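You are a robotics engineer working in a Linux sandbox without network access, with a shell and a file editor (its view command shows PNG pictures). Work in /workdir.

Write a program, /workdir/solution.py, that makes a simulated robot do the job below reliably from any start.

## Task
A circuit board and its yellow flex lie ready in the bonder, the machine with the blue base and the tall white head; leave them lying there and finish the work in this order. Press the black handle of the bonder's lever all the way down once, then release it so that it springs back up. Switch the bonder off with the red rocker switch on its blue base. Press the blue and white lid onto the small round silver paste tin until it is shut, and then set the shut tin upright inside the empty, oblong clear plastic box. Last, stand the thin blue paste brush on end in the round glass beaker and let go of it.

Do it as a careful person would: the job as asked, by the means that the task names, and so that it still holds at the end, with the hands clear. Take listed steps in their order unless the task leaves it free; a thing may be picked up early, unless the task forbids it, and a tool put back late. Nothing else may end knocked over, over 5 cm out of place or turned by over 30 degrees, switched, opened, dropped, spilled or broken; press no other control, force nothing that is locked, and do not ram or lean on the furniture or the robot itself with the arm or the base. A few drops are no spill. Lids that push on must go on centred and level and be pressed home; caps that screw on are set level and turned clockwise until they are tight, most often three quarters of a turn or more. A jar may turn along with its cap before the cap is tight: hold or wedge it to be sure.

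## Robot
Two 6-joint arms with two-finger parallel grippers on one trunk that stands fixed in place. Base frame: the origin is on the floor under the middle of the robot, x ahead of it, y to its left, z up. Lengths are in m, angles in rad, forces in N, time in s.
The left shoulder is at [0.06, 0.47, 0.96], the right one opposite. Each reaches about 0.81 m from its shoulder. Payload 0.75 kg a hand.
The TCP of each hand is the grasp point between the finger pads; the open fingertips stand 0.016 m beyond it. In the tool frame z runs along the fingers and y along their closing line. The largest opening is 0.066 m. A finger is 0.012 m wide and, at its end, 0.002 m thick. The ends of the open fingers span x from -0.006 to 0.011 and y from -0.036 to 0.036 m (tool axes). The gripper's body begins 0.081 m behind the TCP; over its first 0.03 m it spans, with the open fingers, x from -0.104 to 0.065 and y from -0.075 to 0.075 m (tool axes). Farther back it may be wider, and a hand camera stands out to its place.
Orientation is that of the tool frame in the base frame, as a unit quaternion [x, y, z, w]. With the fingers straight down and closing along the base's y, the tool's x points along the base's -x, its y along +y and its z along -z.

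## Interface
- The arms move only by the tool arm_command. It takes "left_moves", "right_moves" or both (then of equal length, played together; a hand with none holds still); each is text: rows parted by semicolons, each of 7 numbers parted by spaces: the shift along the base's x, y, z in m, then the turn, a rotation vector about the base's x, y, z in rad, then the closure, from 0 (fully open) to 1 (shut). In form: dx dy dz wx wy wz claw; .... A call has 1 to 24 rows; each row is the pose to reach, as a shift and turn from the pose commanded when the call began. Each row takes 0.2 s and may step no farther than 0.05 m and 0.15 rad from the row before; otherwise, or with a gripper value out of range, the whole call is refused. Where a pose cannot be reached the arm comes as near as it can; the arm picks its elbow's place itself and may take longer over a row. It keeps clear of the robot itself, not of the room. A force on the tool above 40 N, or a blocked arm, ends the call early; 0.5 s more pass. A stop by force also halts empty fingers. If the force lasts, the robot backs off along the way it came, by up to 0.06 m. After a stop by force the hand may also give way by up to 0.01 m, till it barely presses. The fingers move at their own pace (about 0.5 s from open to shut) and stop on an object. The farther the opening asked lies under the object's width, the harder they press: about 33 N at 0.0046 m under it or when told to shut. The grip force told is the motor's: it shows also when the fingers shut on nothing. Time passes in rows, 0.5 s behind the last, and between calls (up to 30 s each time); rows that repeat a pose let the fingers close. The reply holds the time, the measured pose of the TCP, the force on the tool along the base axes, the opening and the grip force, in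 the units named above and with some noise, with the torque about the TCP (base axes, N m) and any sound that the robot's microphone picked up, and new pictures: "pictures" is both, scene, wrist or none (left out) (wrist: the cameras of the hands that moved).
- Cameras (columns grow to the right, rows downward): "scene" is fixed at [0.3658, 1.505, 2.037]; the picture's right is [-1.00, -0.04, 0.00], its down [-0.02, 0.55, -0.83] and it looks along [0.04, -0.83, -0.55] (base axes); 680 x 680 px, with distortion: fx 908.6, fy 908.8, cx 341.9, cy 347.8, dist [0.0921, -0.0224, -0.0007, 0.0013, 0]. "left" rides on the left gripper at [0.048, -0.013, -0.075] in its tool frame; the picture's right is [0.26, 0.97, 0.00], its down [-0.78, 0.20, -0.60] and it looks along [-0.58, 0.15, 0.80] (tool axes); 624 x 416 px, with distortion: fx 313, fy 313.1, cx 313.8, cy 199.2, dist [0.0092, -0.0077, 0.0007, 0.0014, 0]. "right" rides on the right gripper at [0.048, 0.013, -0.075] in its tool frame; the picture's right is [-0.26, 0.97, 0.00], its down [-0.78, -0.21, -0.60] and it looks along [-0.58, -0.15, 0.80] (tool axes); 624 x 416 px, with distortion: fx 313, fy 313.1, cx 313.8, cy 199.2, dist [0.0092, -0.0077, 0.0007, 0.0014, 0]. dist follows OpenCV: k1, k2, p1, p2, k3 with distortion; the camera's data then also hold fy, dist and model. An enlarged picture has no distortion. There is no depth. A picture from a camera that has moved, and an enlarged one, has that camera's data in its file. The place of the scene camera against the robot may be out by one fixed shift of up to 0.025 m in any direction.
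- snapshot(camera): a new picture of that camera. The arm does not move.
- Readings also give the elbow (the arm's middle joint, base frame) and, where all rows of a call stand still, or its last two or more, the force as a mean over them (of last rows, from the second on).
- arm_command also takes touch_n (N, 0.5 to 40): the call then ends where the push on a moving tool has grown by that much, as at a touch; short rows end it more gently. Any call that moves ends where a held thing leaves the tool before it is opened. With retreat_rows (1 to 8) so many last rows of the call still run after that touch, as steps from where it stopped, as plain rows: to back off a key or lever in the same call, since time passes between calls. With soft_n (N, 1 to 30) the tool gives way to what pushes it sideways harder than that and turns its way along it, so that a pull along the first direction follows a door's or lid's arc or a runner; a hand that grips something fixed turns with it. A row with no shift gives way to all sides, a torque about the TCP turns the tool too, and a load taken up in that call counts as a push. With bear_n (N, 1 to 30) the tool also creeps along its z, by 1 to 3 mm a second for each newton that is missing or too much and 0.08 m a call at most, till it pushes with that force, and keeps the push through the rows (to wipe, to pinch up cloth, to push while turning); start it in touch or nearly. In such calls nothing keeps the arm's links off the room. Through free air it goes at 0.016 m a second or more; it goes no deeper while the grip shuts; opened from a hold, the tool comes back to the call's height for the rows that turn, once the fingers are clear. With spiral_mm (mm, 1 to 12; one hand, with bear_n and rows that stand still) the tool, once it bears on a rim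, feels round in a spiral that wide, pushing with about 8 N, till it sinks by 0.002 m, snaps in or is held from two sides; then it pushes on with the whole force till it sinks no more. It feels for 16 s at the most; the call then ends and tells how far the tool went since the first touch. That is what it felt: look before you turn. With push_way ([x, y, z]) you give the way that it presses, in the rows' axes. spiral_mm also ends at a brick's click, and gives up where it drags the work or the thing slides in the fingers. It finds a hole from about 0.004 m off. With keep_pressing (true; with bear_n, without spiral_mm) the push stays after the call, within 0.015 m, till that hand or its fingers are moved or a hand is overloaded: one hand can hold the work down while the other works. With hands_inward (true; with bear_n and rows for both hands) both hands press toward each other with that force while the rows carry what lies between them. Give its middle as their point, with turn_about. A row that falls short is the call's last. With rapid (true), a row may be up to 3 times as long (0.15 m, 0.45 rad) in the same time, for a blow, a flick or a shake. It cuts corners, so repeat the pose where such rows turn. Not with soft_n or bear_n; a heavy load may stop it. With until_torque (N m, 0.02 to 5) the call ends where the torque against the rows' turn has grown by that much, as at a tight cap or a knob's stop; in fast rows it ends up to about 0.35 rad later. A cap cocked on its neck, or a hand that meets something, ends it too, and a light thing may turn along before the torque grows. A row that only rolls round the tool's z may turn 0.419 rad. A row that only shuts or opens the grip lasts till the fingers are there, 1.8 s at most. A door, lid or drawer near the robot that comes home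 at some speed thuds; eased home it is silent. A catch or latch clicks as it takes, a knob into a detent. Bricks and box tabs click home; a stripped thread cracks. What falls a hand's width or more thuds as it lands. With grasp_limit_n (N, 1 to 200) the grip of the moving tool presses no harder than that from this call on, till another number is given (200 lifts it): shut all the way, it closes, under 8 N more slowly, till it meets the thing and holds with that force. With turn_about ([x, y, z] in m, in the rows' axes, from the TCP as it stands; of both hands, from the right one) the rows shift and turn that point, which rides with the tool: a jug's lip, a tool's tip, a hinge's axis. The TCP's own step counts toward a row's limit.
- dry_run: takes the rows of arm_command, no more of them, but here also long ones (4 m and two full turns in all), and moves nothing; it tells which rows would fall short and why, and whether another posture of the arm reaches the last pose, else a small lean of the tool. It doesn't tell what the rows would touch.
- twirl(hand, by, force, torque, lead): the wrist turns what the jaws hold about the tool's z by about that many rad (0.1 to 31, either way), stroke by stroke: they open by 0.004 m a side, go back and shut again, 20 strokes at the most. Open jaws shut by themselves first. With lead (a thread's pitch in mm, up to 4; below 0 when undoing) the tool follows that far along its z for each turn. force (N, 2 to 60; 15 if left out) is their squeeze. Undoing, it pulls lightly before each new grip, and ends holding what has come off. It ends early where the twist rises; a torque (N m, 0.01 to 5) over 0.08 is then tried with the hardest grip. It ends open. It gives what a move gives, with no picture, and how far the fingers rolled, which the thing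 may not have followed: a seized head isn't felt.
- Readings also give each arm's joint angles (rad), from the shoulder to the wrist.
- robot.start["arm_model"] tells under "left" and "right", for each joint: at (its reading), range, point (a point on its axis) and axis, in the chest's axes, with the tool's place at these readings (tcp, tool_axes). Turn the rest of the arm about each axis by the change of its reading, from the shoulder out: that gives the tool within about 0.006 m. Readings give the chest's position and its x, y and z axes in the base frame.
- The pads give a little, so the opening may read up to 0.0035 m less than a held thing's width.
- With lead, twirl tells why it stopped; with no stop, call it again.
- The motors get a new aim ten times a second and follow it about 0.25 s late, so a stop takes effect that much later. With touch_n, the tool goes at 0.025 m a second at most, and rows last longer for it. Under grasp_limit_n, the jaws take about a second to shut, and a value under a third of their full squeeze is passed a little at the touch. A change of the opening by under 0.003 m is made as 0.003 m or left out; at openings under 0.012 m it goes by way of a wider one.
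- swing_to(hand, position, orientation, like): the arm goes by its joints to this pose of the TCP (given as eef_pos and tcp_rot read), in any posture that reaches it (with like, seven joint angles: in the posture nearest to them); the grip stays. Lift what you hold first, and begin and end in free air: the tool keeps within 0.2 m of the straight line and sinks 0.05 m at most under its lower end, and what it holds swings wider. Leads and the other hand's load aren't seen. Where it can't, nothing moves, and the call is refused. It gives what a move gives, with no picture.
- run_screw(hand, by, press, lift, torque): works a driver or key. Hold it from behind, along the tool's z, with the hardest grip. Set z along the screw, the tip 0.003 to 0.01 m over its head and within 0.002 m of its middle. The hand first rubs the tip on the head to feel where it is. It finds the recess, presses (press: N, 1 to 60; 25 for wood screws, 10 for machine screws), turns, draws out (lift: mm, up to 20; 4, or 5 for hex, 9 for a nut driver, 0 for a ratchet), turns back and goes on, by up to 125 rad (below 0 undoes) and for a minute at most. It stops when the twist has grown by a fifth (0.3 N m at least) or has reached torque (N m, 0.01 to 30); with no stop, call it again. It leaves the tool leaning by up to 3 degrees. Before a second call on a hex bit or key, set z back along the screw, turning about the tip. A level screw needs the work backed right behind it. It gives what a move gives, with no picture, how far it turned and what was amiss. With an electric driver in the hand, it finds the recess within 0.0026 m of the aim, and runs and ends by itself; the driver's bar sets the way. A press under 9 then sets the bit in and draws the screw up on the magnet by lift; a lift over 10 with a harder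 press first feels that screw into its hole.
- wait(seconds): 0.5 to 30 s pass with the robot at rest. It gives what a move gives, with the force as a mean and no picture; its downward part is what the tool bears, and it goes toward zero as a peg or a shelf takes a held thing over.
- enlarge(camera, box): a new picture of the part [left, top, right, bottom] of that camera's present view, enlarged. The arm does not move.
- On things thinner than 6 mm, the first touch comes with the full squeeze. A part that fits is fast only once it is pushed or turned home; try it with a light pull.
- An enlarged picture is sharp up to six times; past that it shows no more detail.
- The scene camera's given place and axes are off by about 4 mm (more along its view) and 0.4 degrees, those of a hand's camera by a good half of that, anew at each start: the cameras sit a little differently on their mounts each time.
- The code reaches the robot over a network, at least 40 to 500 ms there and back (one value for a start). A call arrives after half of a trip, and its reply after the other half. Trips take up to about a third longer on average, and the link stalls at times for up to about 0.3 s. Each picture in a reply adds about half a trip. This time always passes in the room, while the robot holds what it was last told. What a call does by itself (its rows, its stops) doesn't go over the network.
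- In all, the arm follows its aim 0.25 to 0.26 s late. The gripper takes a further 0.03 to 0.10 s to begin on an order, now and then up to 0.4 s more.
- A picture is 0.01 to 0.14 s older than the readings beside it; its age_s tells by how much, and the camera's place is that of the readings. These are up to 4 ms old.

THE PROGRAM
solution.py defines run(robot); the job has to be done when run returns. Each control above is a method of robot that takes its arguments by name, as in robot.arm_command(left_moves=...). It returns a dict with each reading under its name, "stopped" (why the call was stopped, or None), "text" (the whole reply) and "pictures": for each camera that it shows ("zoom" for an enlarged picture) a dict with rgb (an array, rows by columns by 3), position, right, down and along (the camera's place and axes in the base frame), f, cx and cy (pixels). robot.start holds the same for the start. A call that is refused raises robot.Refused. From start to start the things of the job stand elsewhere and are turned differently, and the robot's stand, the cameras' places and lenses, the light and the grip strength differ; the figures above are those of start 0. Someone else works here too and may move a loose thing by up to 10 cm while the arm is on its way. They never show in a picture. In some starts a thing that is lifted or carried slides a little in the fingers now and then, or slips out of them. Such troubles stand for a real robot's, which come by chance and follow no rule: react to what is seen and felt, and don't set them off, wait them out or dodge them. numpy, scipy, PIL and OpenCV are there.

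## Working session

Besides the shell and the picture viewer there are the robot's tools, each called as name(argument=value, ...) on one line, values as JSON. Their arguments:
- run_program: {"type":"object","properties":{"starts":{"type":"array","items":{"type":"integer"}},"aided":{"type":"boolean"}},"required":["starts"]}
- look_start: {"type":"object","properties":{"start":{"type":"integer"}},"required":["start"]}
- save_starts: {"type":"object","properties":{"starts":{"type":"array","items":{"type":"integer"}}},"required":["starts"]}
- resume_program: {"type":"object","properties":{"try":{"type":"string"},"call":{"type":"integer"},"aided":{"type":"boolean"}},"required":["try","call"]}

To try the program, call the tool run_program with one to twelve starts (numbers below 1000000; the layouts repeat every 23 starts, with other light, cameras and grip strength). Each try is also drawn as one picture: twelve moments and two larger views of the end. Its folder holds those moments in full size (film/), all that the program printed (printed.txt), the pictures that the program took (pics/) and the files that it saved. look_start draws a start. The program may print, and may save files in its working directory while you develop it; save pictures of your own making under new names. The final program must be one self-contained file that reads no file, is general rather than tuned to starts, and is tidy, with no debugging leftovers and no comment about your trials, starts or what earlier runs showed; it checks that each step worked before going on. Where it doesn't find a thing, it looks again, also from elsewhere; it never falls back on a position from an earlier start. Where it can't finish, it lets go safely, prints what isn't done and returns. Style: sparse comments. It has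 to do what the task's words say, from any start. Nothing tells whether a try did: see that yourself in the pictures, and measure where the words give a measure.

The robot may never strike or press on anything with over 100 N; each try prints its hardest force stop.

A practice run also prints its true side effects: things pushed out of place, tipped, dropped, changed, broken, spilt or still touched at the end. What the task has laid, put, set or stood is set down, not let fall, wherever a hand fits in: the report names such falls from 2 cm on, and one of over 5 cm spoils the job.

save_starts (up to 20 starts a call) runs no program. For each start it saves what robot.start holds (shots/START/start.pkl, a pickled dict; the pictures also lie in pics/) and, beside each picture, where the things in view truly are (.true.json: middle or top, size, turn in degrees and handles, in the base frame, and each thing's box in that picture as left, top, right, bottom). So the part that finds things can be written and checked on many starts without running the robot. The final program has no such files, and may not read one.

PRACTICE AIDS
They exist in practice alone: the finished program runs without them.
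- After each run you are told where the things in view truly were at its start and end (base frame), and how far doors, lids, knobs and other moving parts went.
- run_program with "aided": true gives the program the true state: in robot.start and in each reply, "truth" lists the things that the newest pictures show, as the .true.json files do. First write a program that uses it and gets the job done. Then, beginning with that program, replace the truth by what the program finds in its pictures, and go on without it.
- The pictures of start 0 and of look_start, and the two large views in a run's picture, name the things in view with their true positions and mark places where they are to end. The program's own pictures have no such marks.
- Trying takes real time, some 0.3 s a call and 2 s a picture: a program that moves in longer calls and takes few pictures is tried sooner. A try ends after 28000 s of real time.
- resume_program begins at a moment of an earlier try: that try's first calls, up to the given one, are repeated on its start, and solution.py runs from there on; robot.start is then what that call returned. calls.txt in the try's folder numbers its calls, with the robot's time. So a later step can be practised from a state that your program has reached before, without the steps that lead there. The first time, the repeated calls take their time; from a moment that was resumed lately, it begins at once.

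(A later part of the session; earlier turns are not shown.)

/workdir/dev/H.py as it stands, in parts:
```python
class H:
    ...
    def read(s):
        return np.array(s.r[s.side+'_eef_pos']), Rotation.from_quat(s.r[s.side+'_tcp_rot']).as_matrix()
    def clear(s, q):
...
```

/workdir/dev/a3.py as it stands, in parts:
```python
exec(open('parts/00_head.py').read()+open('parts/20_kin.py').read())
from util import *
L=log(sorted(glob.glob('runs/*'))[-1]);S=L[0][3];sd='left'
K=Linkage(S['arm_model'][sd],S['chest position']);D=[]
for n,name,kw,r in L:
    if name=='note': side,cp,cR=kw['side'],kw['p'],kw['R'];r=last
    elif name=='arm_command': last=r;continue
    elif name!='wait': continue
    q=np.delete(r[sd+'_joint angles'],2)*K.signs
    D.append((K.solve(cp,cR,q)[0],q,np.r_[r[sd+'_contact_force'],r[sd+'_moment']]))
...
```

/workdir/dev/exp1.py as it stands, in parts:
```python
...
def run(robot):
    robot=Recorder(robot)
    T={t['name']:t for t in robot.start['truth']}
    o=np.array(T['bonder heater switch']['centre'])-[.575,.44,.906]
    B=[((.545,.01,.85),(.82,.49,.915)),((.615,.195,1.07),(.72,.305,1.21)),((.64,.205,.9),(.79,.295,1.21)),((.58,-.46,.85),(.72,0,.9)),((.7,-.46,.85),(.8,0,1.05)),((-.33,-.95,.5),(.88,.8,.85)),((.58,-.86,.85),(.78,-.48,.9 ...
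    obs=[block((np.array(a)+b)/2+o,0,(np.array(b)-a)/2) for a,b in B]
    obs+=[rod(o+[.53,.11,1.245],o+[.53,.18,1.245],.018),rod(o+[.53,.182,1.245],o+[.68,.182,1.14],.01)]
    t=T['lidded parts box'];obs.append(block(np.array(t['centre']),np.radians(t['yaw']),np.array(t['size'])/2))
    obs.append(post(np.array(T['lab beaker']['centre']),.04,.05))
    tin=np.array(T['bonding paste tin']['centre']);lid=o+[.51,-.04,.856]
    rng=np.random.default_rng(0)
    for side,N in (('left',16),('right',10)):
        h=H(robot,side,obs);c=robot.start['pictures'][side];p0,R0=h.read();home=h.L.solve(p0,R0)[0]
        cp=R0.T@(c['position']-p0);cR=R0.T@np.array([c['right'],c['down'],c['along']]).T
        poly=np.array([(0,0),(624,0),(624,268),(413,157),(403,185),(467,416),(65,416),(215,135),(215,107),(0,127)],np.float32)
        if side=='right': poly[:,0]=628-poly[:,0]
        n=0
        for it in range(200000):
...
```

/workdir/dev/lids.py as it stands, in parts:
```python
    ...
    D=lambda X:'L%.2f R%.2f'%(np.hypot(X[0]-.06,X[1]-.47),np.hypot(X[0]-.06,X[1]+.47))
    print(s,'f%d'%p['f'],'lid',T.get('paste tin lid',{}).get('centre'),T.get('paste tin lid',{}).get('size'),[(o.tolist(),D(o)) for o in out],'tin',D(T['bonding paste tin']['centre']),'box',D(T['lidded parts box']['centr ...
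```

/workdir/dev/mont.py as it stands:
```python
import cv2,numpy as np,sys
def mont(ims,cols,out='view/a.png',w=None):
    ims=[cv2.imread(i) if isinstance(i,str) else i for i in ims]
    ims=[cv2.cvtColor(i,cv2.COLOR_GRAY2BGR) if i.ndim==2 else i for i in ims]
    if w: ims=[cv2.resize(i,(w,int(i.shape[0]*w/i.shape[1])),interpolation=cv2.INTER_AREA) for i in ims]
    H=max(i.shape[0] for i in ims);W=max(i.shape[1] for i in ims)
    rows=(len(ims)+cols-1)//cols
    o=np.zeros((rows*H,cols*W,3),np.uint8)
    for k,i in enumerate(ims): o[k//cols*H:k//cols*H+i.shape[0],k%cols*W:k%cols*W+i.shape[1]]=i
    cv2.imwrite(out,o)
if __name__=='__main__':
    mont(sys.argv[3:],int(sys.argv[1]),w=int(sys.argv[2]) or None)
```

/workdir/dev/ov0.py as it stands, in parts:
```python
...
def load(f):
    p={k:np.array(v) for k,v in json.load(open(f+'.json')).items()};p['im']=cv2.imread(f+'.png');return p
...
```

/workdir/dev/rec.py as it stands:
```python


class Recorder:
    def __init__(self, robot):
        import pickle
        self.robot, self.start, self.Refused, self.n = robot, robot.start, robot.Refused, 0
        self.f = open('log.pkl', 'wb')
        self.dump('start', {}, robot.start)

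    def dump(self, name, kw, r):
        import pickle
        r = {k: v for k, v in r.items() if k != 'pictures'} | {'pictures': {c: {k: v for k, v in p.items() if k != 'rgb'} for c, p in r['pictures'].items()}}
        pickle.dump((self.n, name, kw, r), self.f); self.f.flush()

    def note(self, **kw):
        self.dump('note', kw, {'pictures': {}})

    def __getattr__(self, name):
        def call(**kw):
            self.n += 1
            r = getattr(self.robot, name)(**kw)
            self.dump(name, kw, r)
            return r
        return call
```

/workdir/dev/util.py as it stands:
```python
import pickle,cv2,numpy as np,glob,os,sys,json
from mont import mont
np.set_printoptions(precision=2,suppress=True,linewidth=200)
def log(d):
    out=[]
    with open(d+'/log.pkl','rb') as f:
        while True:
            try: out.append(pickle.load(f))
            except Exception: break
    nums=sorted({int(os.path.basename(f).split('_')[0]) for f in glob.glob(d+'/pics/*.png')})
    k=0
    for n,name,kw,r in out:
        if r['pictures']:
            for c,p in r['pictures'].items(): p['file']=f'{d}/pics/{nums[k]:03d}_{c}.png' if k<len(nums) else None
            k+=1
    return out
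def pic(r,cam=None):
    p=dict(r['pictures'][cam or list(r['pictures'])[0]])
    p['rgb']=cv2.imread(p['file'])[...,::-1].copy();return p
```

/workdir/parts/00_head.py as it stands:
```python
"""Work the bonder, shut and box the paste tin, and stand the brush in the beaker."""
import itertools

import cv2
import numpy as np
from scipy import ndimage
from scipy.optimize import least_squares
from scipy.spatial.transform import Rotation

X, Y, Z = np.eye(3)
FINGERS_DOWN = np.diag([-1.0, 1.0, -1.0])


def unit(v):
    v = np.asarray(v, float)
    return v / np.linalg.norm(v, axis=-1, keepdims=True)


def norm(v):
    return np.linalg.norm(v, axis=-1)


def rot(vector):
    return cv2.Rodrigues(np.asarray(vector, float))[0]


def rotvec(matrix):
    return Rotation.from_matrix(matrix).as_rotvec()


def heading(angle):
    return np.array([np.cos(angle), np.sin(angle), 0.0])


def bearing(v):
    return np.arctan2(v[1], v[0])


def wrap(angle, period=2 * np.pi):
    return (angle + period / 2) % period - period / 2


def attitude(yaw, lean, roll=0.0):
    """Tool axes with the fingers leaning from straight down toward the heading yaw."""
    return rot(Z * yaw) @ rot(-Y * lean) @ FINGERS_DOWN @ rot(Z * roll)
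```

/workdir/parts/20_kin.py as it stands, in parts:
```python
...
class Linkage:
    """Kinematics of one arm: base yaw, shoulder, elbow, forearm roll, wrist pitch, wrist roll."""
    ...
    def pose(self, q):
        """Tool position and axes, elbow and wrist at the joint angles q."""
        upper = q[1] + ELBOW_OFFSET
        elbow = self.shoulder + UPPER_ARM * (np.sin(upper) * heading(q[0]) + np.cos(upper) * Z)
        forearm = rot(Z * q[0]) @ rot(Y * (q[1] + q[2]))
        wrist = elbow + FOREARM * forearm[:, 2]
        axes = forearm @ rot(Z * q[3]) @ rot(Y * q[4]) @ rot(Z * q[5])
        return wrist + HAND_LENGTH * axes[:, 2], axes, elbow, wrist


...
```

View /workdir/view/a.png

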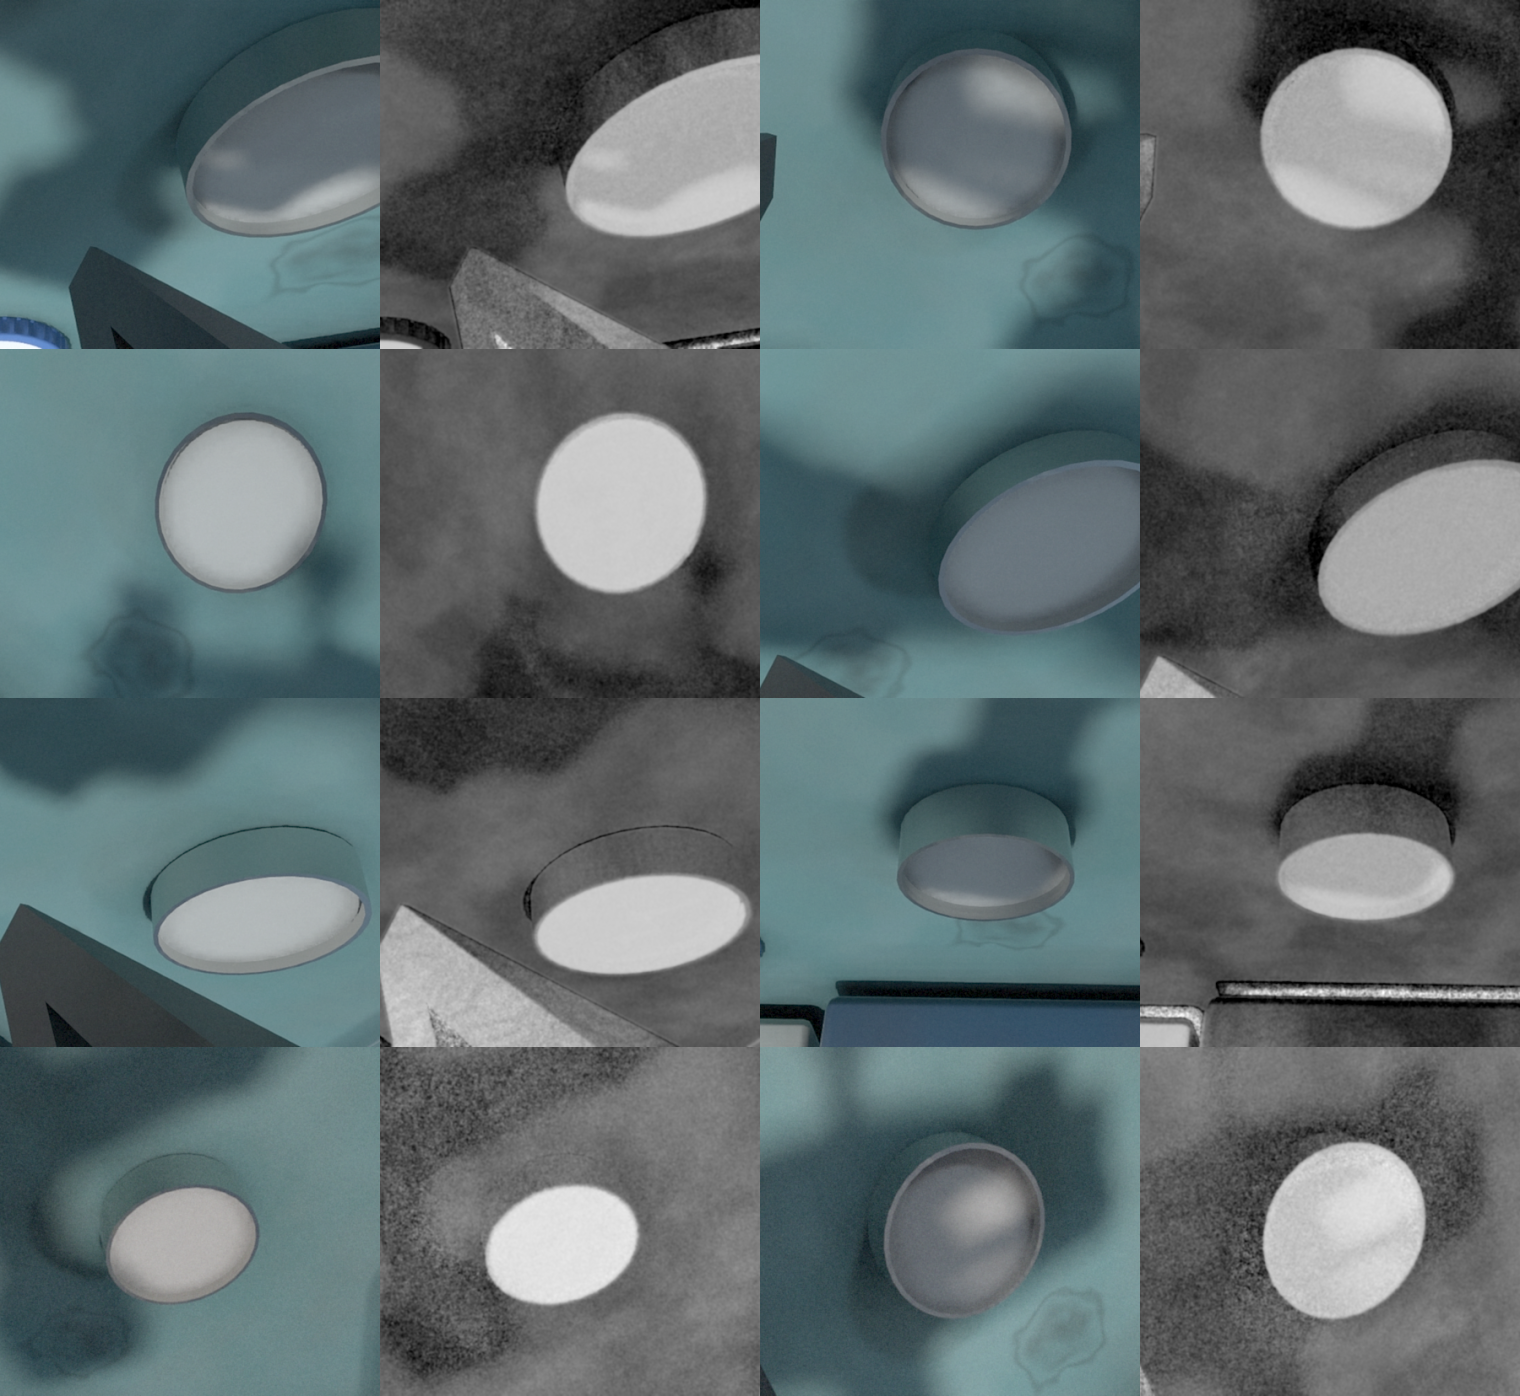

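```bash
cd /workdir; cat > dev/a5.py <<'E'
exec(open('parts/00_head.py').read()+open('parts/20_kin.py').read())
from util import *
from scipy.sparse import lil_matrix
L=log(sys.argv[1]);Zs=[r for n,name,kw,r in L if name=='enlarge'];sides=[kw['camera'] for n,name,kw,r in L if name=='enlarge'][::2]
T={t['name']:t for r in Zs for t in r['truth']}
def edge(p,kind):
    im=cv2.GaussianBlur(p['rgb'].astype(np.float32),(0,0),1);f=np.log(im+4)
    if kind=='tin': g=f[...,0]-f[...,1];m=cv2.GaussianBlur(g,(0,0),2)>np.median(g)+.17
    else: g=im[...,0];m=cv2.morphologyEx((g>.6*np.percentile(g,98)).astype(np.uint8),cv2.MORPH_CLOSE,np.ones((3,3)))
    best=None
    for c in cv2.findContours(m.astype(np.uint8),cv2.RETR_EXTERNAL,cv2.CHAIN_APPROX_NONE)[0]:
        if cv2.contourArea(c)<4000: continue
        c=c[:,0].astype(np.float32);c=c[(c[:,0]>5)&(c[:,1]>5)&(c[:,0]<g.shape[1]-6)&(c[:,1]<g.shape[0]-6)]
        if len(c)<100: continue
        (x,y),(a,b),t=cv2.fitEllipse(c);A=rot(Z*np.radians(t))[:2,:2];v=(c-[x,y])@A/[a/2,b/2];e=np.abs(norm(v)-1).mean()
        if b<700 and (best is None or e<best[0]): best=(e,c[::4],unit((v/[a,b])@A.T)[::4])
    if best is None or best[0]>.015: return None
    e,c,n=best;s=np.arange(-5,5.01,.25);P=c[:,None]+s[:,None]*n[:,None]
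    pr=ndimage.map_coordinates(g,[P[...,1],P[...,0]],order=1);d=-ndimage.gaussian_filter1d(pr,3,order=1,axis=1)
    u=c+s[d.argmax(1)][:,None]*n
    return (u-[p['cx'],p['cy']])/p['f']
D=[]
for i,sd in enumerate(sides):
    a,b=pic(Zs[2*i]),pic(Zs[2*i+1]);ea,eb=edge(a,'lid'),edge(b,'tin')
    if ea is None or eb is None: continue
    D.append((i,sd,[(a,ea,Zs[2*i]),(b,eb,Zs[2*i+1])]))
C=[np.r_[T['paste tin lid']['centre'][:2],.859],np.r_[T['bonding paste tin']['centre'][:2],.866]]
def res(x,d,rad):
    out=[]
    for (p,e,r),c,rr in zip(d[2],C,rad):
        tcp=np.array(r[d[1]+'_eef_pos']);E=rot(x[:3]);o=tcp+E@(p['position']-tcp)+x[3:]
        v=np.c_[e,np.ones(len(e))]@np.array([p['right'],p['down'],p['along']])@E.T
        P=o+v*((c[2]-o[2])/v[:,2:]);out.append((norm(P-c)-rr)*1000)
    return np.concatenate(out)
def solve(rad): return [least_squares(res,np.zeros(6),args=(d,rad),loss='soft_l1',f_scale=.1) for d in D]
for rl in (.0225,.023,.0235,.024):
    print(rl,[round(sum(o.cost for o in solve((rl,rt))),1) for rt in (.0247,.025,.0253)])
O=solve((float(sys.argv[2]),.025))
for d,o in zip(D,O):
    r=d[2][0][2];R=Rotation.from_quat(r[d[1]+'_tcp_rot']).as_matrix()
    print(d[0],d[1][0],'rot',np.degrees(o.x[:3]),'tool',np.degrees(R.T@o.x[:3]),'mm',(o.x[3:]*1000).round(1),'tool',(R.T@o.x[3:]*1000).round(1),'%.2f'%o.fun.std(),np.delete(r[d[1]+'_joint angles'],2).round(1))
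E
python3 dev/a5.py runs/004_start6 0.023
```

```text
Traceback (most recent call last):
  File "/workdir/dev/a5.py", line 37, in <module>
    print(rl,[round(sum(o.cost for o in solve((rl,rt))),1) for rt in (.0247,.025,.0253)])
                                        ~~~~~^^^^^^^^^
  File "/workdir/dev/a5.py", line 35, in solve
    def solve(rad): return [least_squares(res,np.zeros(6),args=(d,rad),loss='soft_l1',f_scale=.1) for d in D]
                            ~~~~~~~~~~~~~^^^^^^^^^^^^^^^^^^^^^^^^^^^^^^^^^^^^^^^^^^^^^^^^^^^^^^^^
  File "/workdir/dev/a5.py", line 31, in res
    tcp=np.array(r[d[1]+'_eef_pos']);E=rot(x[:3]);o=tcp+E@(p['position']-tcp)+x[3:]
                 ~^^^^^^^^^^^^^^^^^
KeyError: 'left_eef_pos'
```

```bash
cd /workdir; python3 - <<'E'
s=open('dev/a5.py').read()
s=s.replace("D=[]\n","""D=[]
S=L[0][3]
for i,r in enumerate(Zs):
    sd=sides[i//2];c=S['pictures'][sd];R0=Rotation.from_quat(S[sd+'_tcp_rot']).as_matrix();ax=lambda c:np.array([c['right'],c['down'],c['along']]).T
    z=r['pictures']['zoom'];R=ax(z)@ax(c).T@R0;r[sd+'_tcp_rot']=Rotation.from_matrix(R).as_quat();r[sd+'_eef_pos']=z['position']-R@R0.T@(c['position']-S[sd+'_eef_pos'])
    q=Linkage(S['arm_model'][sd],S['chest position']).solve(r[sd+'_eef_pos'],R);r[sd+'_joint angles']=np.insert(q[0],2,0) if q else np.zeros(7)
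""")
open('dev/a5.py','w').write(s)
E
python3 dev/a5.py runs/004_start6 0.023 2>&1 | tail -50
```

```text
0.0225 [np.float64(109.6), np.float64(117.4), np.float64(133.2)]
0.023 [np.float64(44.9), np.float64(64.7), np.float64(95.1)]
0.0235 [np.float64(85.9), np.float64(102.9), np.float64(127.8)]
0.024 [np.float64(163.7), np.float64(175.2), np.float64(192.8)]
0 l rot [-2.1  -2.17  0.74] tool [-0.43 -3.01 -0.66] mm [ -2.  -13.5   4. ] tool [ -9.5 -10.6  -0.8] 0.16 [-1.   0.3  1.7  0.1  0.8 -0.2]
1 l rot [-1.09 -3.32  1.5 ] tool [-1.22 -3.25 -1.55] mm [  2.3 -10.3  -0.5] tool [-8.1 -6.7  0.5] 0.14 [-0.8  0.3  1.5  0.   1.3 -0.2]
2 l rot [-0.26 -2.82  2.21] tool [ 1.22 -2.97 -1.61] mm [ 3.1 -9.7  2.7] tool [  0.5 -10.5  -0.5] 0.20 [-0.8  0.2  1.4 -0.1  1.3 -1.1]
3 l rot [-0.13 -2.64  2.27] tool [ 1.04 -2.89 -1.66] mm [  3.5 -10.1   3.2] tool [  0.2 -11.1  -0.7] 0.21 [-0.8  0.2  1.4 -0.1  1.3 -1.1]
4 l rot [-0.17 -2.71  2.23] tool [ 1.1  -2.92 -1.61] mm [ 3.2 -9.6  3.1] tool [  0.4 -10.6  -0.7] 0.22 [-0.8  0.2  1.4 -0.1  1.3 -1.1]
5 l rot [-0.22 -2.72  2.23] tool [ 1.16 -2.9  -1.62] mm [ 3.1 -9.5  2.8] tool [  0.4 -10.4  -0.5] 0.17 [-0.8  0.2  1.4 -0.1  1.3 -1.1]
6 l rot [-0.23 -2.66  2.27] tool [ 1.14 -2.87 -1.65] mm [ 3.5 -9.9  3. ] tool [  0.2 -10.9  -0.5] 0.20 [-0.8  0.2  1.4 -0.1  1.3 -1.1]
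7 l rot [-0.23 -2.67  2.29] tool [ 1.14 -2.89 -1.66] mm [ 3.  -9.9  3.2] tool [  0.7 -10.8  -0.6] 0.22 [-0.8  0.2  1.4 -0.1  1.3 -1.1]
8 l rot [-0.26 -2.68  2.27] tool [ 1.16 -2.9  -1.64] mm [ 3.3 -9.7  3. ] tool [  0.3 -10.7  -0.5] 0.24 [-0.8  0.2  1.4 -0.1  1.3 -1.1]
14 l rot [-2.31 -2.69  0.59] tool [ 2.15 -1.97 -2.1 ] mm [ -0.7 -16.    3.3] tool [  3.7 -15.4  -4. ] 0.30 [-1.3  0.8  0.7  0.7  1.5 -1.6]
15 l rot [-1.74 -2.72  1.38] tool [ 0.92 -3.03 -1.5 ] mm [ -1.9 -12.7   1.2] tool [ -1.5 -12.7  -1.6] 0.19 [-1.1  0.3  1.8  0.   1.1 -0.8]
16 l rot [ 0.26 -2.88  1.98] tool [-1.01  2.67 -2.04] mm [  1.9 -11.1   2.3] tool [-2.9 10.8 -2.6] 0.18 [-0.8  0.3  1.3 -0.   1.6  2. ]
21 l rot [-0.41 -3.    1.85] tool [-3.19 -0.59 -1.44] mm [ 1.1 -8.9 -0.6] tool [-8.8  1.   1.6] 0.17 [-0.7  0.4  1.5 -0.1  1.2  0.9]
24 r rot [-2.36 -0.29  2.84] tool [-0.79  0.33 -3.61] mm [ 1.  -6.  -1.3] tool [ 4.1 -4.6 -0.2] 0.24 [ 1.4  0.6  1.5 -1.   0.8  1.2]
25 r rot [-2.33 -0.21  3.08] tool [-1.02  0.31 -3.72] mm [ 0.8 -6.6 -1. ] tool [ 4.4 -5.1 -0.7] 0.26 [ 1.3  0.6  1.5 -1.   0.8  1.2]
26 r rot [-2.31 -0.27  2.97] tool [-0.93  0.29 -3.64] mm [ 1.1 -6.2 -1.1] tool [ 4.1 -4.9 -0.3] 0.27 [ 1.4  0.6  1.5 -1.   0.8  1.2]
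27 r rot [-2.28 -0.37  2.72] tool [-0.73  0.29 -3.48] mm [ 0.6 -5.7 -1.6] tool [ 4.3 -4.2 -0.2] 0.23 [ 1.4  0.6  1.5 -1.   0.8  1.2]
28 r rot [-2.32 -0.27  2.97] tool [-0.93  0.3  -3.65] mm [ 0.7 -6.5 -1.3] tool [ 4.5 -4.8 -0.5] 0.25 [ 1.4  0.6  1.5 -1.   0.8  1.2]
29 r rot [-2.32 -0.32  2.83] tool [-0.81  0.3  -3.57] mm [ 0.9 -6.  -1.5] tool [ 4.3 -4.5 -0.2] 0.24 [ 1.4  0.6  1.5 -1.   0.8  1.2]
30 r rot [-2.31 -0.35  2.82] tool [-0.79  0.28 -3.57] mm [ 0.7 -6.1 -1.4] tool [ 4.4 -4.5 -0.4] 0.24 [ 1.4  0.6  1.5 -1.   0.8  1.2]
31 r rot [-0.06 -0.86  3.71] tool [-0.84 -0.55 -3.67] mm [ 2.6 -2.7 -1.7] tool [ 3.3 -2.2  0.7] 0.26 [ 1.   0.3  1.7  0.2  0.6 -0.8]
32 r rot [-0.42  0.05  3.57] tool [-0.78 -0.35 -3.49] mm [ 0.7 -2.6 -1.4] tool [ 2.8 -0.7  1. ] 0.36 [ 1.1  0.7  1.2 -0.1  1.  -0.3]
34 r rot [-0.98 -0.43  3.19] tool [ 0.5   0.6  -3.28] mm [-0.4 -0.6 -2.4] tool [ 0.3 -1.6  1.9] 0.42 [ 1.1  0.8  0.8 -0.   1.2  1.5]
35 r rot [1.06 0.76 4.35] tool [-1.08 -0.65 -4.36] mm [ 1.8 -3.5 -3.7] tool [ 2.3 -3.1  3.8] 0.40 [ 1.   0.5  1.2 -0.   1.4 -0.2]
36 r rot [-1.36 -0.36  3.08] tool [-0.19  0.98 -3.24] mm [ 0.7 -0.7 -1.5] tool [ 0.5 -1.2  1.2] 0.09 [ 1.2  0.5  1.  -0.1  1.1  0.6]
37 r rot [-0.05  0.91  3.77] tool [-0.35  1.01 -3.72] mm [-1.5 -2.6  0.1] tool [ 2.  -2.2 -0.2] 0.14 [ 1.2  0.9  0.7 -0.   1.5  1. ]
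```

```bash
cd /workdir; python3 - <<'E'
s=open('dev/a5.py').read()
s=s[:s.index("for rl in")]
s=s.replace("best[0]>.015","best[0]>.02").replace("np.median(g)+.17","(np.median(g)+np.percentile(g,95))/2")
s+='''
from scipy.optimize import minimize
X0=[o.x for o in solve((.023,.0247))]
def allres(g):
    C[0][2]=.859+g[2]*1e-3
    rad=(.023+g[0]*1e-3,.025+g[1]*1e-3)
    O=[least_squares(res,x,args=(d,rad),loss='soft_l1',f_scale=.1) for d,x in zip(D,X0)]
    allres.O=O
    return np.concatenate([o.fun for o in O])
g=least_squares(allres,[0.01,-.3,0.01],diff_step=.05,loss='soft_l1',f_scale=.1,max_nfev=6).x;print(g);allres(g);O=allres.O
print([round(float(o.fun.std()),2) for o in O])
for sd in ('left','right'):
    K=Linkage(S['arm_model'][sd],S['chest position']);M=[]
    for d,o in zip(D,O):
        r=d[2][0][2]
        if d[1]==sd and r[sd+'_joint angles'][3]!=0 and o.fun.std()<.25: M.append((np.delete(r[sd+'_joint angles'],2),o.x))
    def f(x,sig):
        out=[]
        for q,e in M:
            p,R,el,w=K.pose(q);dq=x[:6].copy();dq[1]+=x[12]*norm((w-K.shoulder)[:2])/.5;dq[2]+=x[13]*norm((p-el)[:2])/.4;dq[4]+=x[14]*norm(R[:2,2])
            p2,R2=K.pose(q+dq)[:2];p2=p2+R@x[9:12]+x[15:18];R2=R2@rot(x[6:9])
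            out+=list(np.degrees(rotvec(R2@R.T)-e[:3])*3)+list((p2-p-e[3:])*1000)
        return np.r_[out,x/sig*.5]
    for sig in ([.04]*6+[1e-6]*12,[.04]*6+[.004]*3+[.002]*3+[1e-6]*6,[.04]*6+[.004]*3+[.002]*3+[.02]*3+[1e-6]*3,[.04]*6+[.004]*3+[.002]*3+[.02]*3+[.005]*3):
        o=least_squares(f,np.zeros(18),args=(np.array(sig),));r=o.fun[:-18].reshape(-1,6)
        print(sd,len(M),'dq',np.degrees(o.x[:6]),'mount',np.degrees(o.x[6:9]),o.x[9:12]*1000,'flex',np.degrees(o.x[12:15]),o.x[15:]*1000,'rms',r.std(0)/[3,3,3,1,1,1])
'''
open('dev/a5.py','w').write(s)
E
python3 dev/a5.py runs/004_start6 2>&1 | tail -30
```

```text
[ 0.06 -0.4   0.36]
[0.09, 0.12, 0.17, 0.17, 0.18, 0.15, 0.17, 0.2, 0.21, 0.2, 0.08, 0.14, 0.14, 0.14, 0.13, 0.13, 0.11, 0.14, 0.13, 0.12, 0.12, 0.34, 0.44, 0.32, 0.18, 0.19]
left 13 dq [-1.27 -0.55  1.17  1.97 -3.8  -3.32] mount [ 0. -0. -0.] [-0.  0.  0.] flex [0. 0. 0.] [-0. -0. -0.] rms [0.28 0.13 0.29 1.69 1.82 0.64]
left 13 dq [-1.39 -0.83  1.15  1.83 -3.45 -3.35] mount [-0.01 -0.29 -0.03] [-2.33  0.38  2.59] flex [0. 0. 0.] [-0. -0. -0.] rms [0.29 0.16 0.25 0.49 1.11 0.92]
left 13 dq [-1.48 -2.42  1.    2.03 -3.54 -3.52] mount [ 0.04 -0.15 -0.04] [-2.62  0.15  3.71] flex [1.6  0.28 0.63] [-0. -0. -0.] rms [0.21 0.15 0.2  0.52 1.01 0.6 ]
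left 13 dq [-0.18 -0.96  0.79  1.86 -3.43 -2.22] mount [ 0.08 -0.02 -0.02] [-2.34  0.42 -0.1 ] flex [ 0.56 -0.26  0.27] [-9.14 -5.25 -2.95] rms [0.13 0.08 0.18 0.29 0.32 0.61]
right 10 dq [-0.33 -0.37  0.74  0.6  -0.29 -3.92] mount [-0.  0. -0.] [-0. -0.  0.] flex [ 0. -0. -0.] [0. 0. 0.] rms [0.49 0.11 0.38 0.56 2.08 0.95]
right 10 dq [-0.09 -0.43  0.97  0.55 -0.37 -3.61] mount [-0.02  0.03 -0.04] [-1.59 -2.21  0.84] flex [0. 0. 0.] [0. 0. 0.] rms [0.45 0.12 0.34 0.51 2.12 0.45]
right 10 dq [-0.06 -0.98  0.19  0.45 -0.49 -3.52] mount [-0.08  0.09 -0.04] [-1.38 -2.08  1.14] flex [0.53 0.88 0.24] [0. 0. 0.] rms [0.45 0.14 0.33 0.55 2.09 0.35]
right 10 dq [ 1.41 -0.37  1.63  0.31 -1.26 -1.87] mount [ 0.49 -0.22 -0.02] [-0.08 -1.68  2.62] flex [0.31 0.14 1.15] [14.1  -2.56 10.24] rms [0.28 0.25 0.27 0.36 1.13 0.3 ]
```

```bash
cd /workdir
cat > dev/a6.py <<'E'
from util import *
ims=[cv2.imread(f'shots/{s}/pics/000_left.png').astype(np.float32) for s in range(40)]
for s in range(6):
    d=pickle.load(open(f'shots/{s}/start.pkl','rb'));print([(p['f'],p['cx'],p['cy'],p['dist'][:2]) for p in (d['pictures']['left'],d['pictures']['right'])])
out=[]
for side in ('left','right'):
    acc=0
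    for s in range(40):
        p=pickle.load(open(f'shots/{s}/start.pkl','rb'))['pictures'][side]
        K=np.array([[p['f'],0,p['cx']],[0,p['fy'],p['cy']],[0,0,1]]);K2=np.array([[400,0,400],[0,400,260],[0,0,1.]])
        m=cv2.initUndistortRectifyMap(K,p['dist'],None,K2,(800,540),cv2.CV_32FC1)
        acc=acc+cv2.remap(p['rgb'],*m,cv2.INTER_LINEAR).astype(np.float32)/40
    im=(255*(acc/255)**.5).astype(np.uint8)[...,::-1].copy();out.append(im);cv2.imwrite(f'view/mean_{side}.png',im)
mont(out,2)
E
python3 dev/a6.py
```

```text
[(313.0, 313.8, 199.2, array([ 0.01, -0.01])), (313.0, 313.8, 199.2, array([ 0.01, -0.01]))]
[(313.0, 313.8, 199.2, array([ 0.01, -0.01])), (313.0, 313.8, 199.2, array([ 0.01, -0.01]))]
[(313.0, 313.8, 199.2, array([ 0.01, -0.01])), (313.0, 313.8, 199.2, array([ 0.01, -0.01]))]
[(313.0, 313.8, 199.2, array([ 0.01, -0.01])), (313.0, 313.8, 199.2, array([ 0.01, -0.01]))]
[(313.0, 313.8, 199.2, array([ 0.01, -0.01])), (313.0, 313.8, 199.2, array([ 0.01, -0.01]))]
[(313.0, 313.8, 199.2, array([ 0.01, -0.01])), (313.0, 313.8, 199.2, array([ 0.01, -0.01]))]
```

View /workdir/view/a.png

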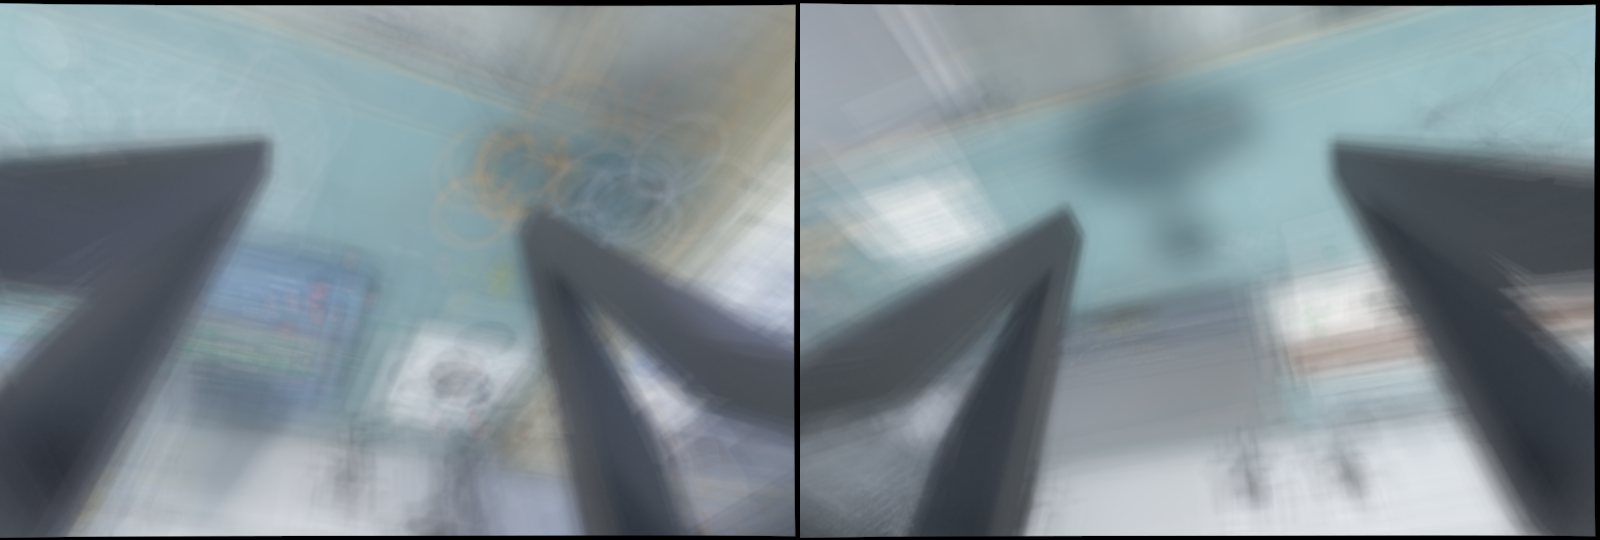

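```bash
cd /workdir; cat > parts/10_view.py <<'E'


# ---------------------------------------------------------------- pictures

def blur(image, sigma):
    return cv2.GaussianBlur(np.asarray(image, np.float32), (0, 0), sigma)


def sample(image, pixels):
    grid = np.clip(pixels, -1e4, 1e4).astype(np.float32)
    values = cv2.remap(image, grid.reshape(len(grid), -1, 2), None, cv2.INTER_LINEAR,
                       borderMode=cv2.BORDER_REPLICATE)
    return values.reshape(pixels.shape[:-1] + image.shape[2:])


def camera_axes(picture):
    u, _, vt = np.linalg.svd(np.array([picture[k] for k in ("right", "down", "along")], float).T)
    return u @ vt


class View:
    """A picture with the place of its camera and a mask of what the robot itself hides."""

    def __init__(self, picture, position, axes):
        self.rgb = np.asarray(picture["rgb"], np.float32)
        self.position, self.axes = np.array(position, float), axes
        self.size = np.array(self.rgb.shape[1::-1])
        self.focal = np.array([picture["f"], picture.get("fy", picture["f"])], float)
        self.middle = np.array([picture["cx"], picture["cy"]], float)
        self.dist = np.array(picture.get("dist", np.zeros(5)), float)
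        self.free = np.zeros(self.rgb.shape[:2], np.float32)
        self.free[2:-2, 2:-2] = 1

    def distortion(self, n):
        k1, k2, p1, p2, k3 = self.dist
        x, y = n[..., 0], n[..., 1]
        r2 = np.minimum(x * x + y * y, 3)
        return n * (r2 * (k1 + r2 * (k2 + r2 * k3)))[..., None] + np.stack(
            [2 * p1 * x * y + p2 * (r2 + 2 * x * x), 2 * p2 * x * y + p1 * (r2 + 2 * y * y)], axis=-1)

    def pixels(self, points):
        v = (points - self.position) @ self.axes
        n = v[..., :2] / np.maximum(v[..., 2:], 0.004)
        return (n + self.distortion(n) if self.dist.any() else n) * self.focal + self.middle

    def rays(self, pixels):
        n = seen = (pixels - self.middle) / self.focal
        for _ in range(4):
            n = seen - self.distortion(n)
        return unit(n @ self.axes[:, :2].T + self.axes[:, 2])

    def on_plane(self, pixels, point, normal=Z):
        rays = self.rays(pixels)
        return self.position + rays * ((point - self.position) @ normal / (rays @ normal))[..., None]

    def scale(self, point):
        """Pixels per metre at that point."""
        return self.focal[0] / max((point - self.position) @ self.axes[:, 2], 0.01)

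    def hide(self, points, margin=0):
        hull = cv2.convexHull(np.clip(self.pixels(points), -2e4, 2e4).astype(np.int32))
        cv2.fillConvexPoly(self.free, hull, 0)
        cv2.polylines(self.free, [hull], True, 0, 1 + 2 * int(margin))

    def shows(self, points):
        return sample(self.free, self.pixels(points)) > 0.5

    def chroma(self, first, second, sigma=1.0):
        """Logarithm of the ratio of two colour channels, which shadows change little."""
        return np.log((blur(self.rgb[..., first], sigma) + 4) / (blur(self.rgb[..., second], sigma) + 4))


def falling_edge(profiles, step):
    width = max(1.0 / step, 1.0)
    return -ndimage.gaussian_filter1d(profiles, width, order=1, axis=1) * width * 2.5


def fit_outline(view, image, outline, guess, spread, reaches, least, response=falling_edge):
    """Fit outline(x) -> (points, tangents), bright on its left, to the image.

    Gives x, the share of the outline that was confirmed and the share that is in view.
    """
    x, confirmed, visible = np.array(guess, float), 0.0, 0.0
    for reach in reaches:
        points, tangents = outline(x)
        pixels = view.pixels(points)
        normals = unit(view.pixels(points + 1e-4 * tangents) - pixels + 1e-12)[:, ::-1] * [-1, 1]
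        steps = np.linspace(-reach, reach, 61)
        grid = pixels[:, None] + steps[:, None] * normals[:, None]
        strength = response(sample(image, grid), reach / 30) * (sample(view.free, grid) > 0.5)
        visible = view.shows(points).mean()
        used = (strength.max(axis=1) > least) & view.shows(points)
        if used.sum() < 8:
            return x, 0.0, visible
        edges = (pixels + steps[strength.argmax(axis=1), None] * normals)[used]
        slack = max(reach / 8, 0.5)

        def misses(y):
            return np.sum((view.pixels(outline(y)[0][used]) - edges) * normals[used], axis=1) / slack

        def residuals(y):
            m = misses(y)
            return np.r_[np.sign(m) * np.sqrt(np.log1p(m * m)), (y - guess) / spread]

        x = least_squares(residuals, x, x_scale=spread, max_nfev=15, xtol=1e-5, ftol=1e-4).x
        confirmed = np.sum(np.abs(misses(x)) < 2.5) / len(points)
    return x, confirmed, visible
E
cat > dev/a7.py <<'E'
exec(open('parts/00_head.py').read()+open('parts/10_view.py').read())
from util import *
def fingers(G,opening=.066):
    A,B,C,D=G.reshape(4,3);P=[];T=[]
    for s in (-1,1):
        m=lambda p:(p+Y*opening/2)*[1,s,1]
        for a,b,t in ((B,A,np.linspace(.35,.95,20)),(A,C,np.linspace(.2,.8,10)),(C,D,np.linspace(.05,.8,20))):
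            P.append(m(a)+t[:,None]*(m(b)-m(a)));T.append(np.tile(s*unit(m(b)-m(a)),(len(t),1)))
    return np.vstack(P),np.vstack(T)
G=np.array([.006,.001,.016, .024,.018,-.04, -.006,0,.016, -.019,0,-.04])
V=[]
for s in range(40):
    d=pickle.load(open(f'shots/{s}/start.pkl','rb'))
    for sd in('left','right'):
        p=d['pictures'][sd];R=Rotation.from_quat(d[sd+'_tcp_rot']).as_matrix()
        V.append(View(p,R.T@(p['position']-d[sd+'_eef_pos']),R.T@camera_axes(p)))
print(np.mean([v.position for v in V[::2]],0)*1000,np.mean([v.position for v in V[1::2]],0)*1000)
v=V[0];U=lambda u:(np.array(u)-[400,260])/400*313+v.middle
pts={0:[(0,163),(268,138)],1:[(268,138),(270,175)],2:[(270,175),(75,535)],3:[(795,348),(535,207)],4:[(535,207),(518,240)],5:[(518,240),(590,535)]}
G0=G.copy();idx=np.repeat(range(6),[20,10,20]*2)
def f(G):
    u=v.pixels(fingers(G)[0]);a=np.array([U(pts[i][0]) for i in idx]);b=np.array([U(pts[i][1]) for i in idx]);n=unit(b-a)[:,::-1]*[1,-1]
    return np.r_[((u-a)*n).sum(1),(G-G0)/np.array([1,.1,.01,1,1,.01,1,.01,.01,1,.1,.01])/.002]
G=least_squares(f,G).x
for it in range(4):
    Xs=[];Es=[];cs=[]
    for v in V:
        im=-np.log(blur(v.rgb[...,1],.7)+25)
        def ol(x):
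            P,T=fingers(G);return P@rot(x[3:]).T+x[:3],T
        x,c,_=fit_outline(v,im,ol,np.zeros(6),np.array([.002]*3+[.005]*3),(18,8,4),.08);Xs.append(x);cs.append(c)
        P,T=ol(x);u=v.pixels(P);n=unit(v.pixels(P+1e-4*T)-u)[:,::-1]*[-1,1];st=np.linspace(-5,5,61)
        Es.append((u+st[falling_edge(sample(-blur(v.rgb[...,1],.7),u[:,None]+st[:,None]*n[:,None]),1/6).argmax(1),None]*n,n))
    Xs=np.array(Xs);print(np.mean(cs),np.min(cs),Xs.mean(0)*1000,Xs.std(0)*1000)
    def f(y):
        G=y[:12];P=fingers(G)[0];r=[];xs=y[12:].reshape(-1,6)
        for v,x,(e,n) in zip(V,xs,Es):
            m=((v.pixels(P@rot(x[3:]).T+x[:3])-e)*n).sum(1);r.append(np.sign(m)*np.sqrt(np.log1p(m*m*4))/2)
        return np.r_[np.concatenate(r),(xs/np.array([.0013]*3+[.003]*3)).ravel(),(G-G0)/np.array([1,.2,.1,1,1,.01,1,.1,.1,1,.1,.01])/.004]
    from scipy.sparse import lil_matrix
    sp=lil_matrix((8000+480+12,492));sp[:8000,:12]=1
    for i in range(80): sp[i*100:i*100+100,12+6*i:18+6*i]=1
    for i in range(480): sp[8000+i,12+i]=1
    for i in range(12): sp[8480+i,i]=1
    y=least_squares(f,np.r_[G,Xs.ravel()],jac_sparsity=sp,x_scale=.001,max_nfev=15).x;G=y[:12];print(G*1000)
E
python3 dev/a7.py 2>&1 | tail
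```

```text
[ 47.73 -12.83 -74.94] [ 47.62  12.8  -75.12]
0.8081250000000001 0.7 [-1.05 -0.15  1.75  1.18 -3.66  0.13] [2.03 1.3  2.33 7.13 2.6  5.33]
[  9.16  -0.33  15.47  20.2   23.97 -40.    -0.78  -0.63  14.9  -17.73   3.65 -40.  ]
0.976625 0.94 [-0.07 -0.12 -0.26  1.23  1.67  0.34] [2.   1.39 2.19 5.   2.54 2.91]
[  9.18  -0.4   15.42  20.26  23.75 -40.    -0.73  -0.69  14.73 -19.38   4.21 -40.  ]
0.9785 0.94 [ 0.04 -0.12 -0.54  1.07 -0.21  0.24] [1.99 1.38 2.19 2.56 2.61 3.15]
[  9.19  -0.4   15.39  20.26  23.75 -40.    -0.73  -0.69  14.73 -19.41   4.22 -40.  ]
0.9785 0.94 [ 0.05 -0.12 -0.54  1.04 -0.2   0.22] [1.99 1.38 2.19 2.49 2.61 3.18]
[  9.19  -0.4   15.39  20.26  23.74 -40.    -0.72  -0.69  14.73 -19.41   4.22 -40.  ]
```

```bash
cd /workdir; cat > dev/a8.py <<'E'
exec(open('parts/00_head.py').read()+open('parts/20_kin.py').read())
from util import *
np.set_printoptions(precision=4)
for d,sd in [('runs/004_start6','left'),('runs/004_start6','right'),('runs/005_start4','left')]:
    L=log(d);S=L[0][3]
    K=Linkage(S['arm_model'][sd],S['chest position']);D=[]
    p0=np.array(S[sd+'_eef_pos']);R0=Rotation.from_quat(S[sd+'_tcp_rot']).as_matrix()
    for n,name,kw,r in L:
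        if name=='note': side,cp,cR=kw['side'],kw['p'],kw['R'];r=last
        elif name=='arm_command': last=r;continue
        elif name!='wait': continue
        if side!=sd: continue
        q=np.delete(r[sd+'_joint angles'],2)*K.signs
        qc=K.solve(cp-p0+[.3,.47*np.sign(p0[1]),1.16],cR@R0.T@FINGERS_DOWN,q) if '004' in d else K.solve(cp,cR,q)
        if qc is None: continue
        J=np.array([(K.pose(q+e)[3]-K.pose(q)[3])/1e-5 for e in np.eye(6)*1e-5])
        D.append((qc[0]-q,J@r[sd+'_contact_force'],J[:,2]))
    E,T,G=[np.array(x) for x in zip(*D)]
    for j in range(3):
        A=np.c_[T[:,j],G[:,j] if j else np.ones(len(E))];x=np.linalg.lstsq(A,E[:,j],rcond=None)[0]
        print(sd,j,'kp %.1f'%(-1/x[0]),x[1:],'res %.4f'%(A@x-E[:,j]).std(),'e',E[:,j].min().round(4),E[:,j].max().round(4),'tau',T[:,j].min().round(2),T[:,j].max().round(2))
    print('wrist',E[:,3:].mean(0),E[:,3:].std(0))
E
python3 dev/a8.py
```

```text
left 0 kp 169.0 [0.0031] res 0.0020 e -0.0029 0.0099 tau -0.59 0.58
left 1 kp 157.2 [0.0336] res 0.0053 e -0.0454 0.0097 tau -2.26 3.91
left 2 kp 313.2 [0.0225] res 0.0076 e -0.0296 0.0141 tau -2.0 2.68
wrist [-0.0069 -0.0017  0.0038] [0.0041 0.0065 0.004 ]
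right 0 kp 338.0 [-0.0009] res 0.0020 e -0.0074 0.003 tau -1.02 0.77
right 1 kp 142.3 [0.0271] res 0.0064 e -0.0389 0.0216 tau -2.7 4.37
right 2 kp 240.8 [0.0505] res 0.0117 e -0.0588 0.0117 tau -2.01 2.49
wrist [ 0.0045  0.0025 -0.0073] [0.003  0.0077 0.0054]
left 0 kp 446.6 [0.0015] res 0.0021 e -0.0031 0.0077 tau -0.77 0.91
left 1 kp 138.5 [0.0337] res 0.0045 e -0.0465 0.0085 tau -2.78 3.97
left 2 kp 297.2 [0.023] res 0.0059 e -0.0327 0.0104 tau -2.3 3.06
wrist [-0.0027 -0.0005 -0.0031] [0.0039 0.0036 0.0043]
```

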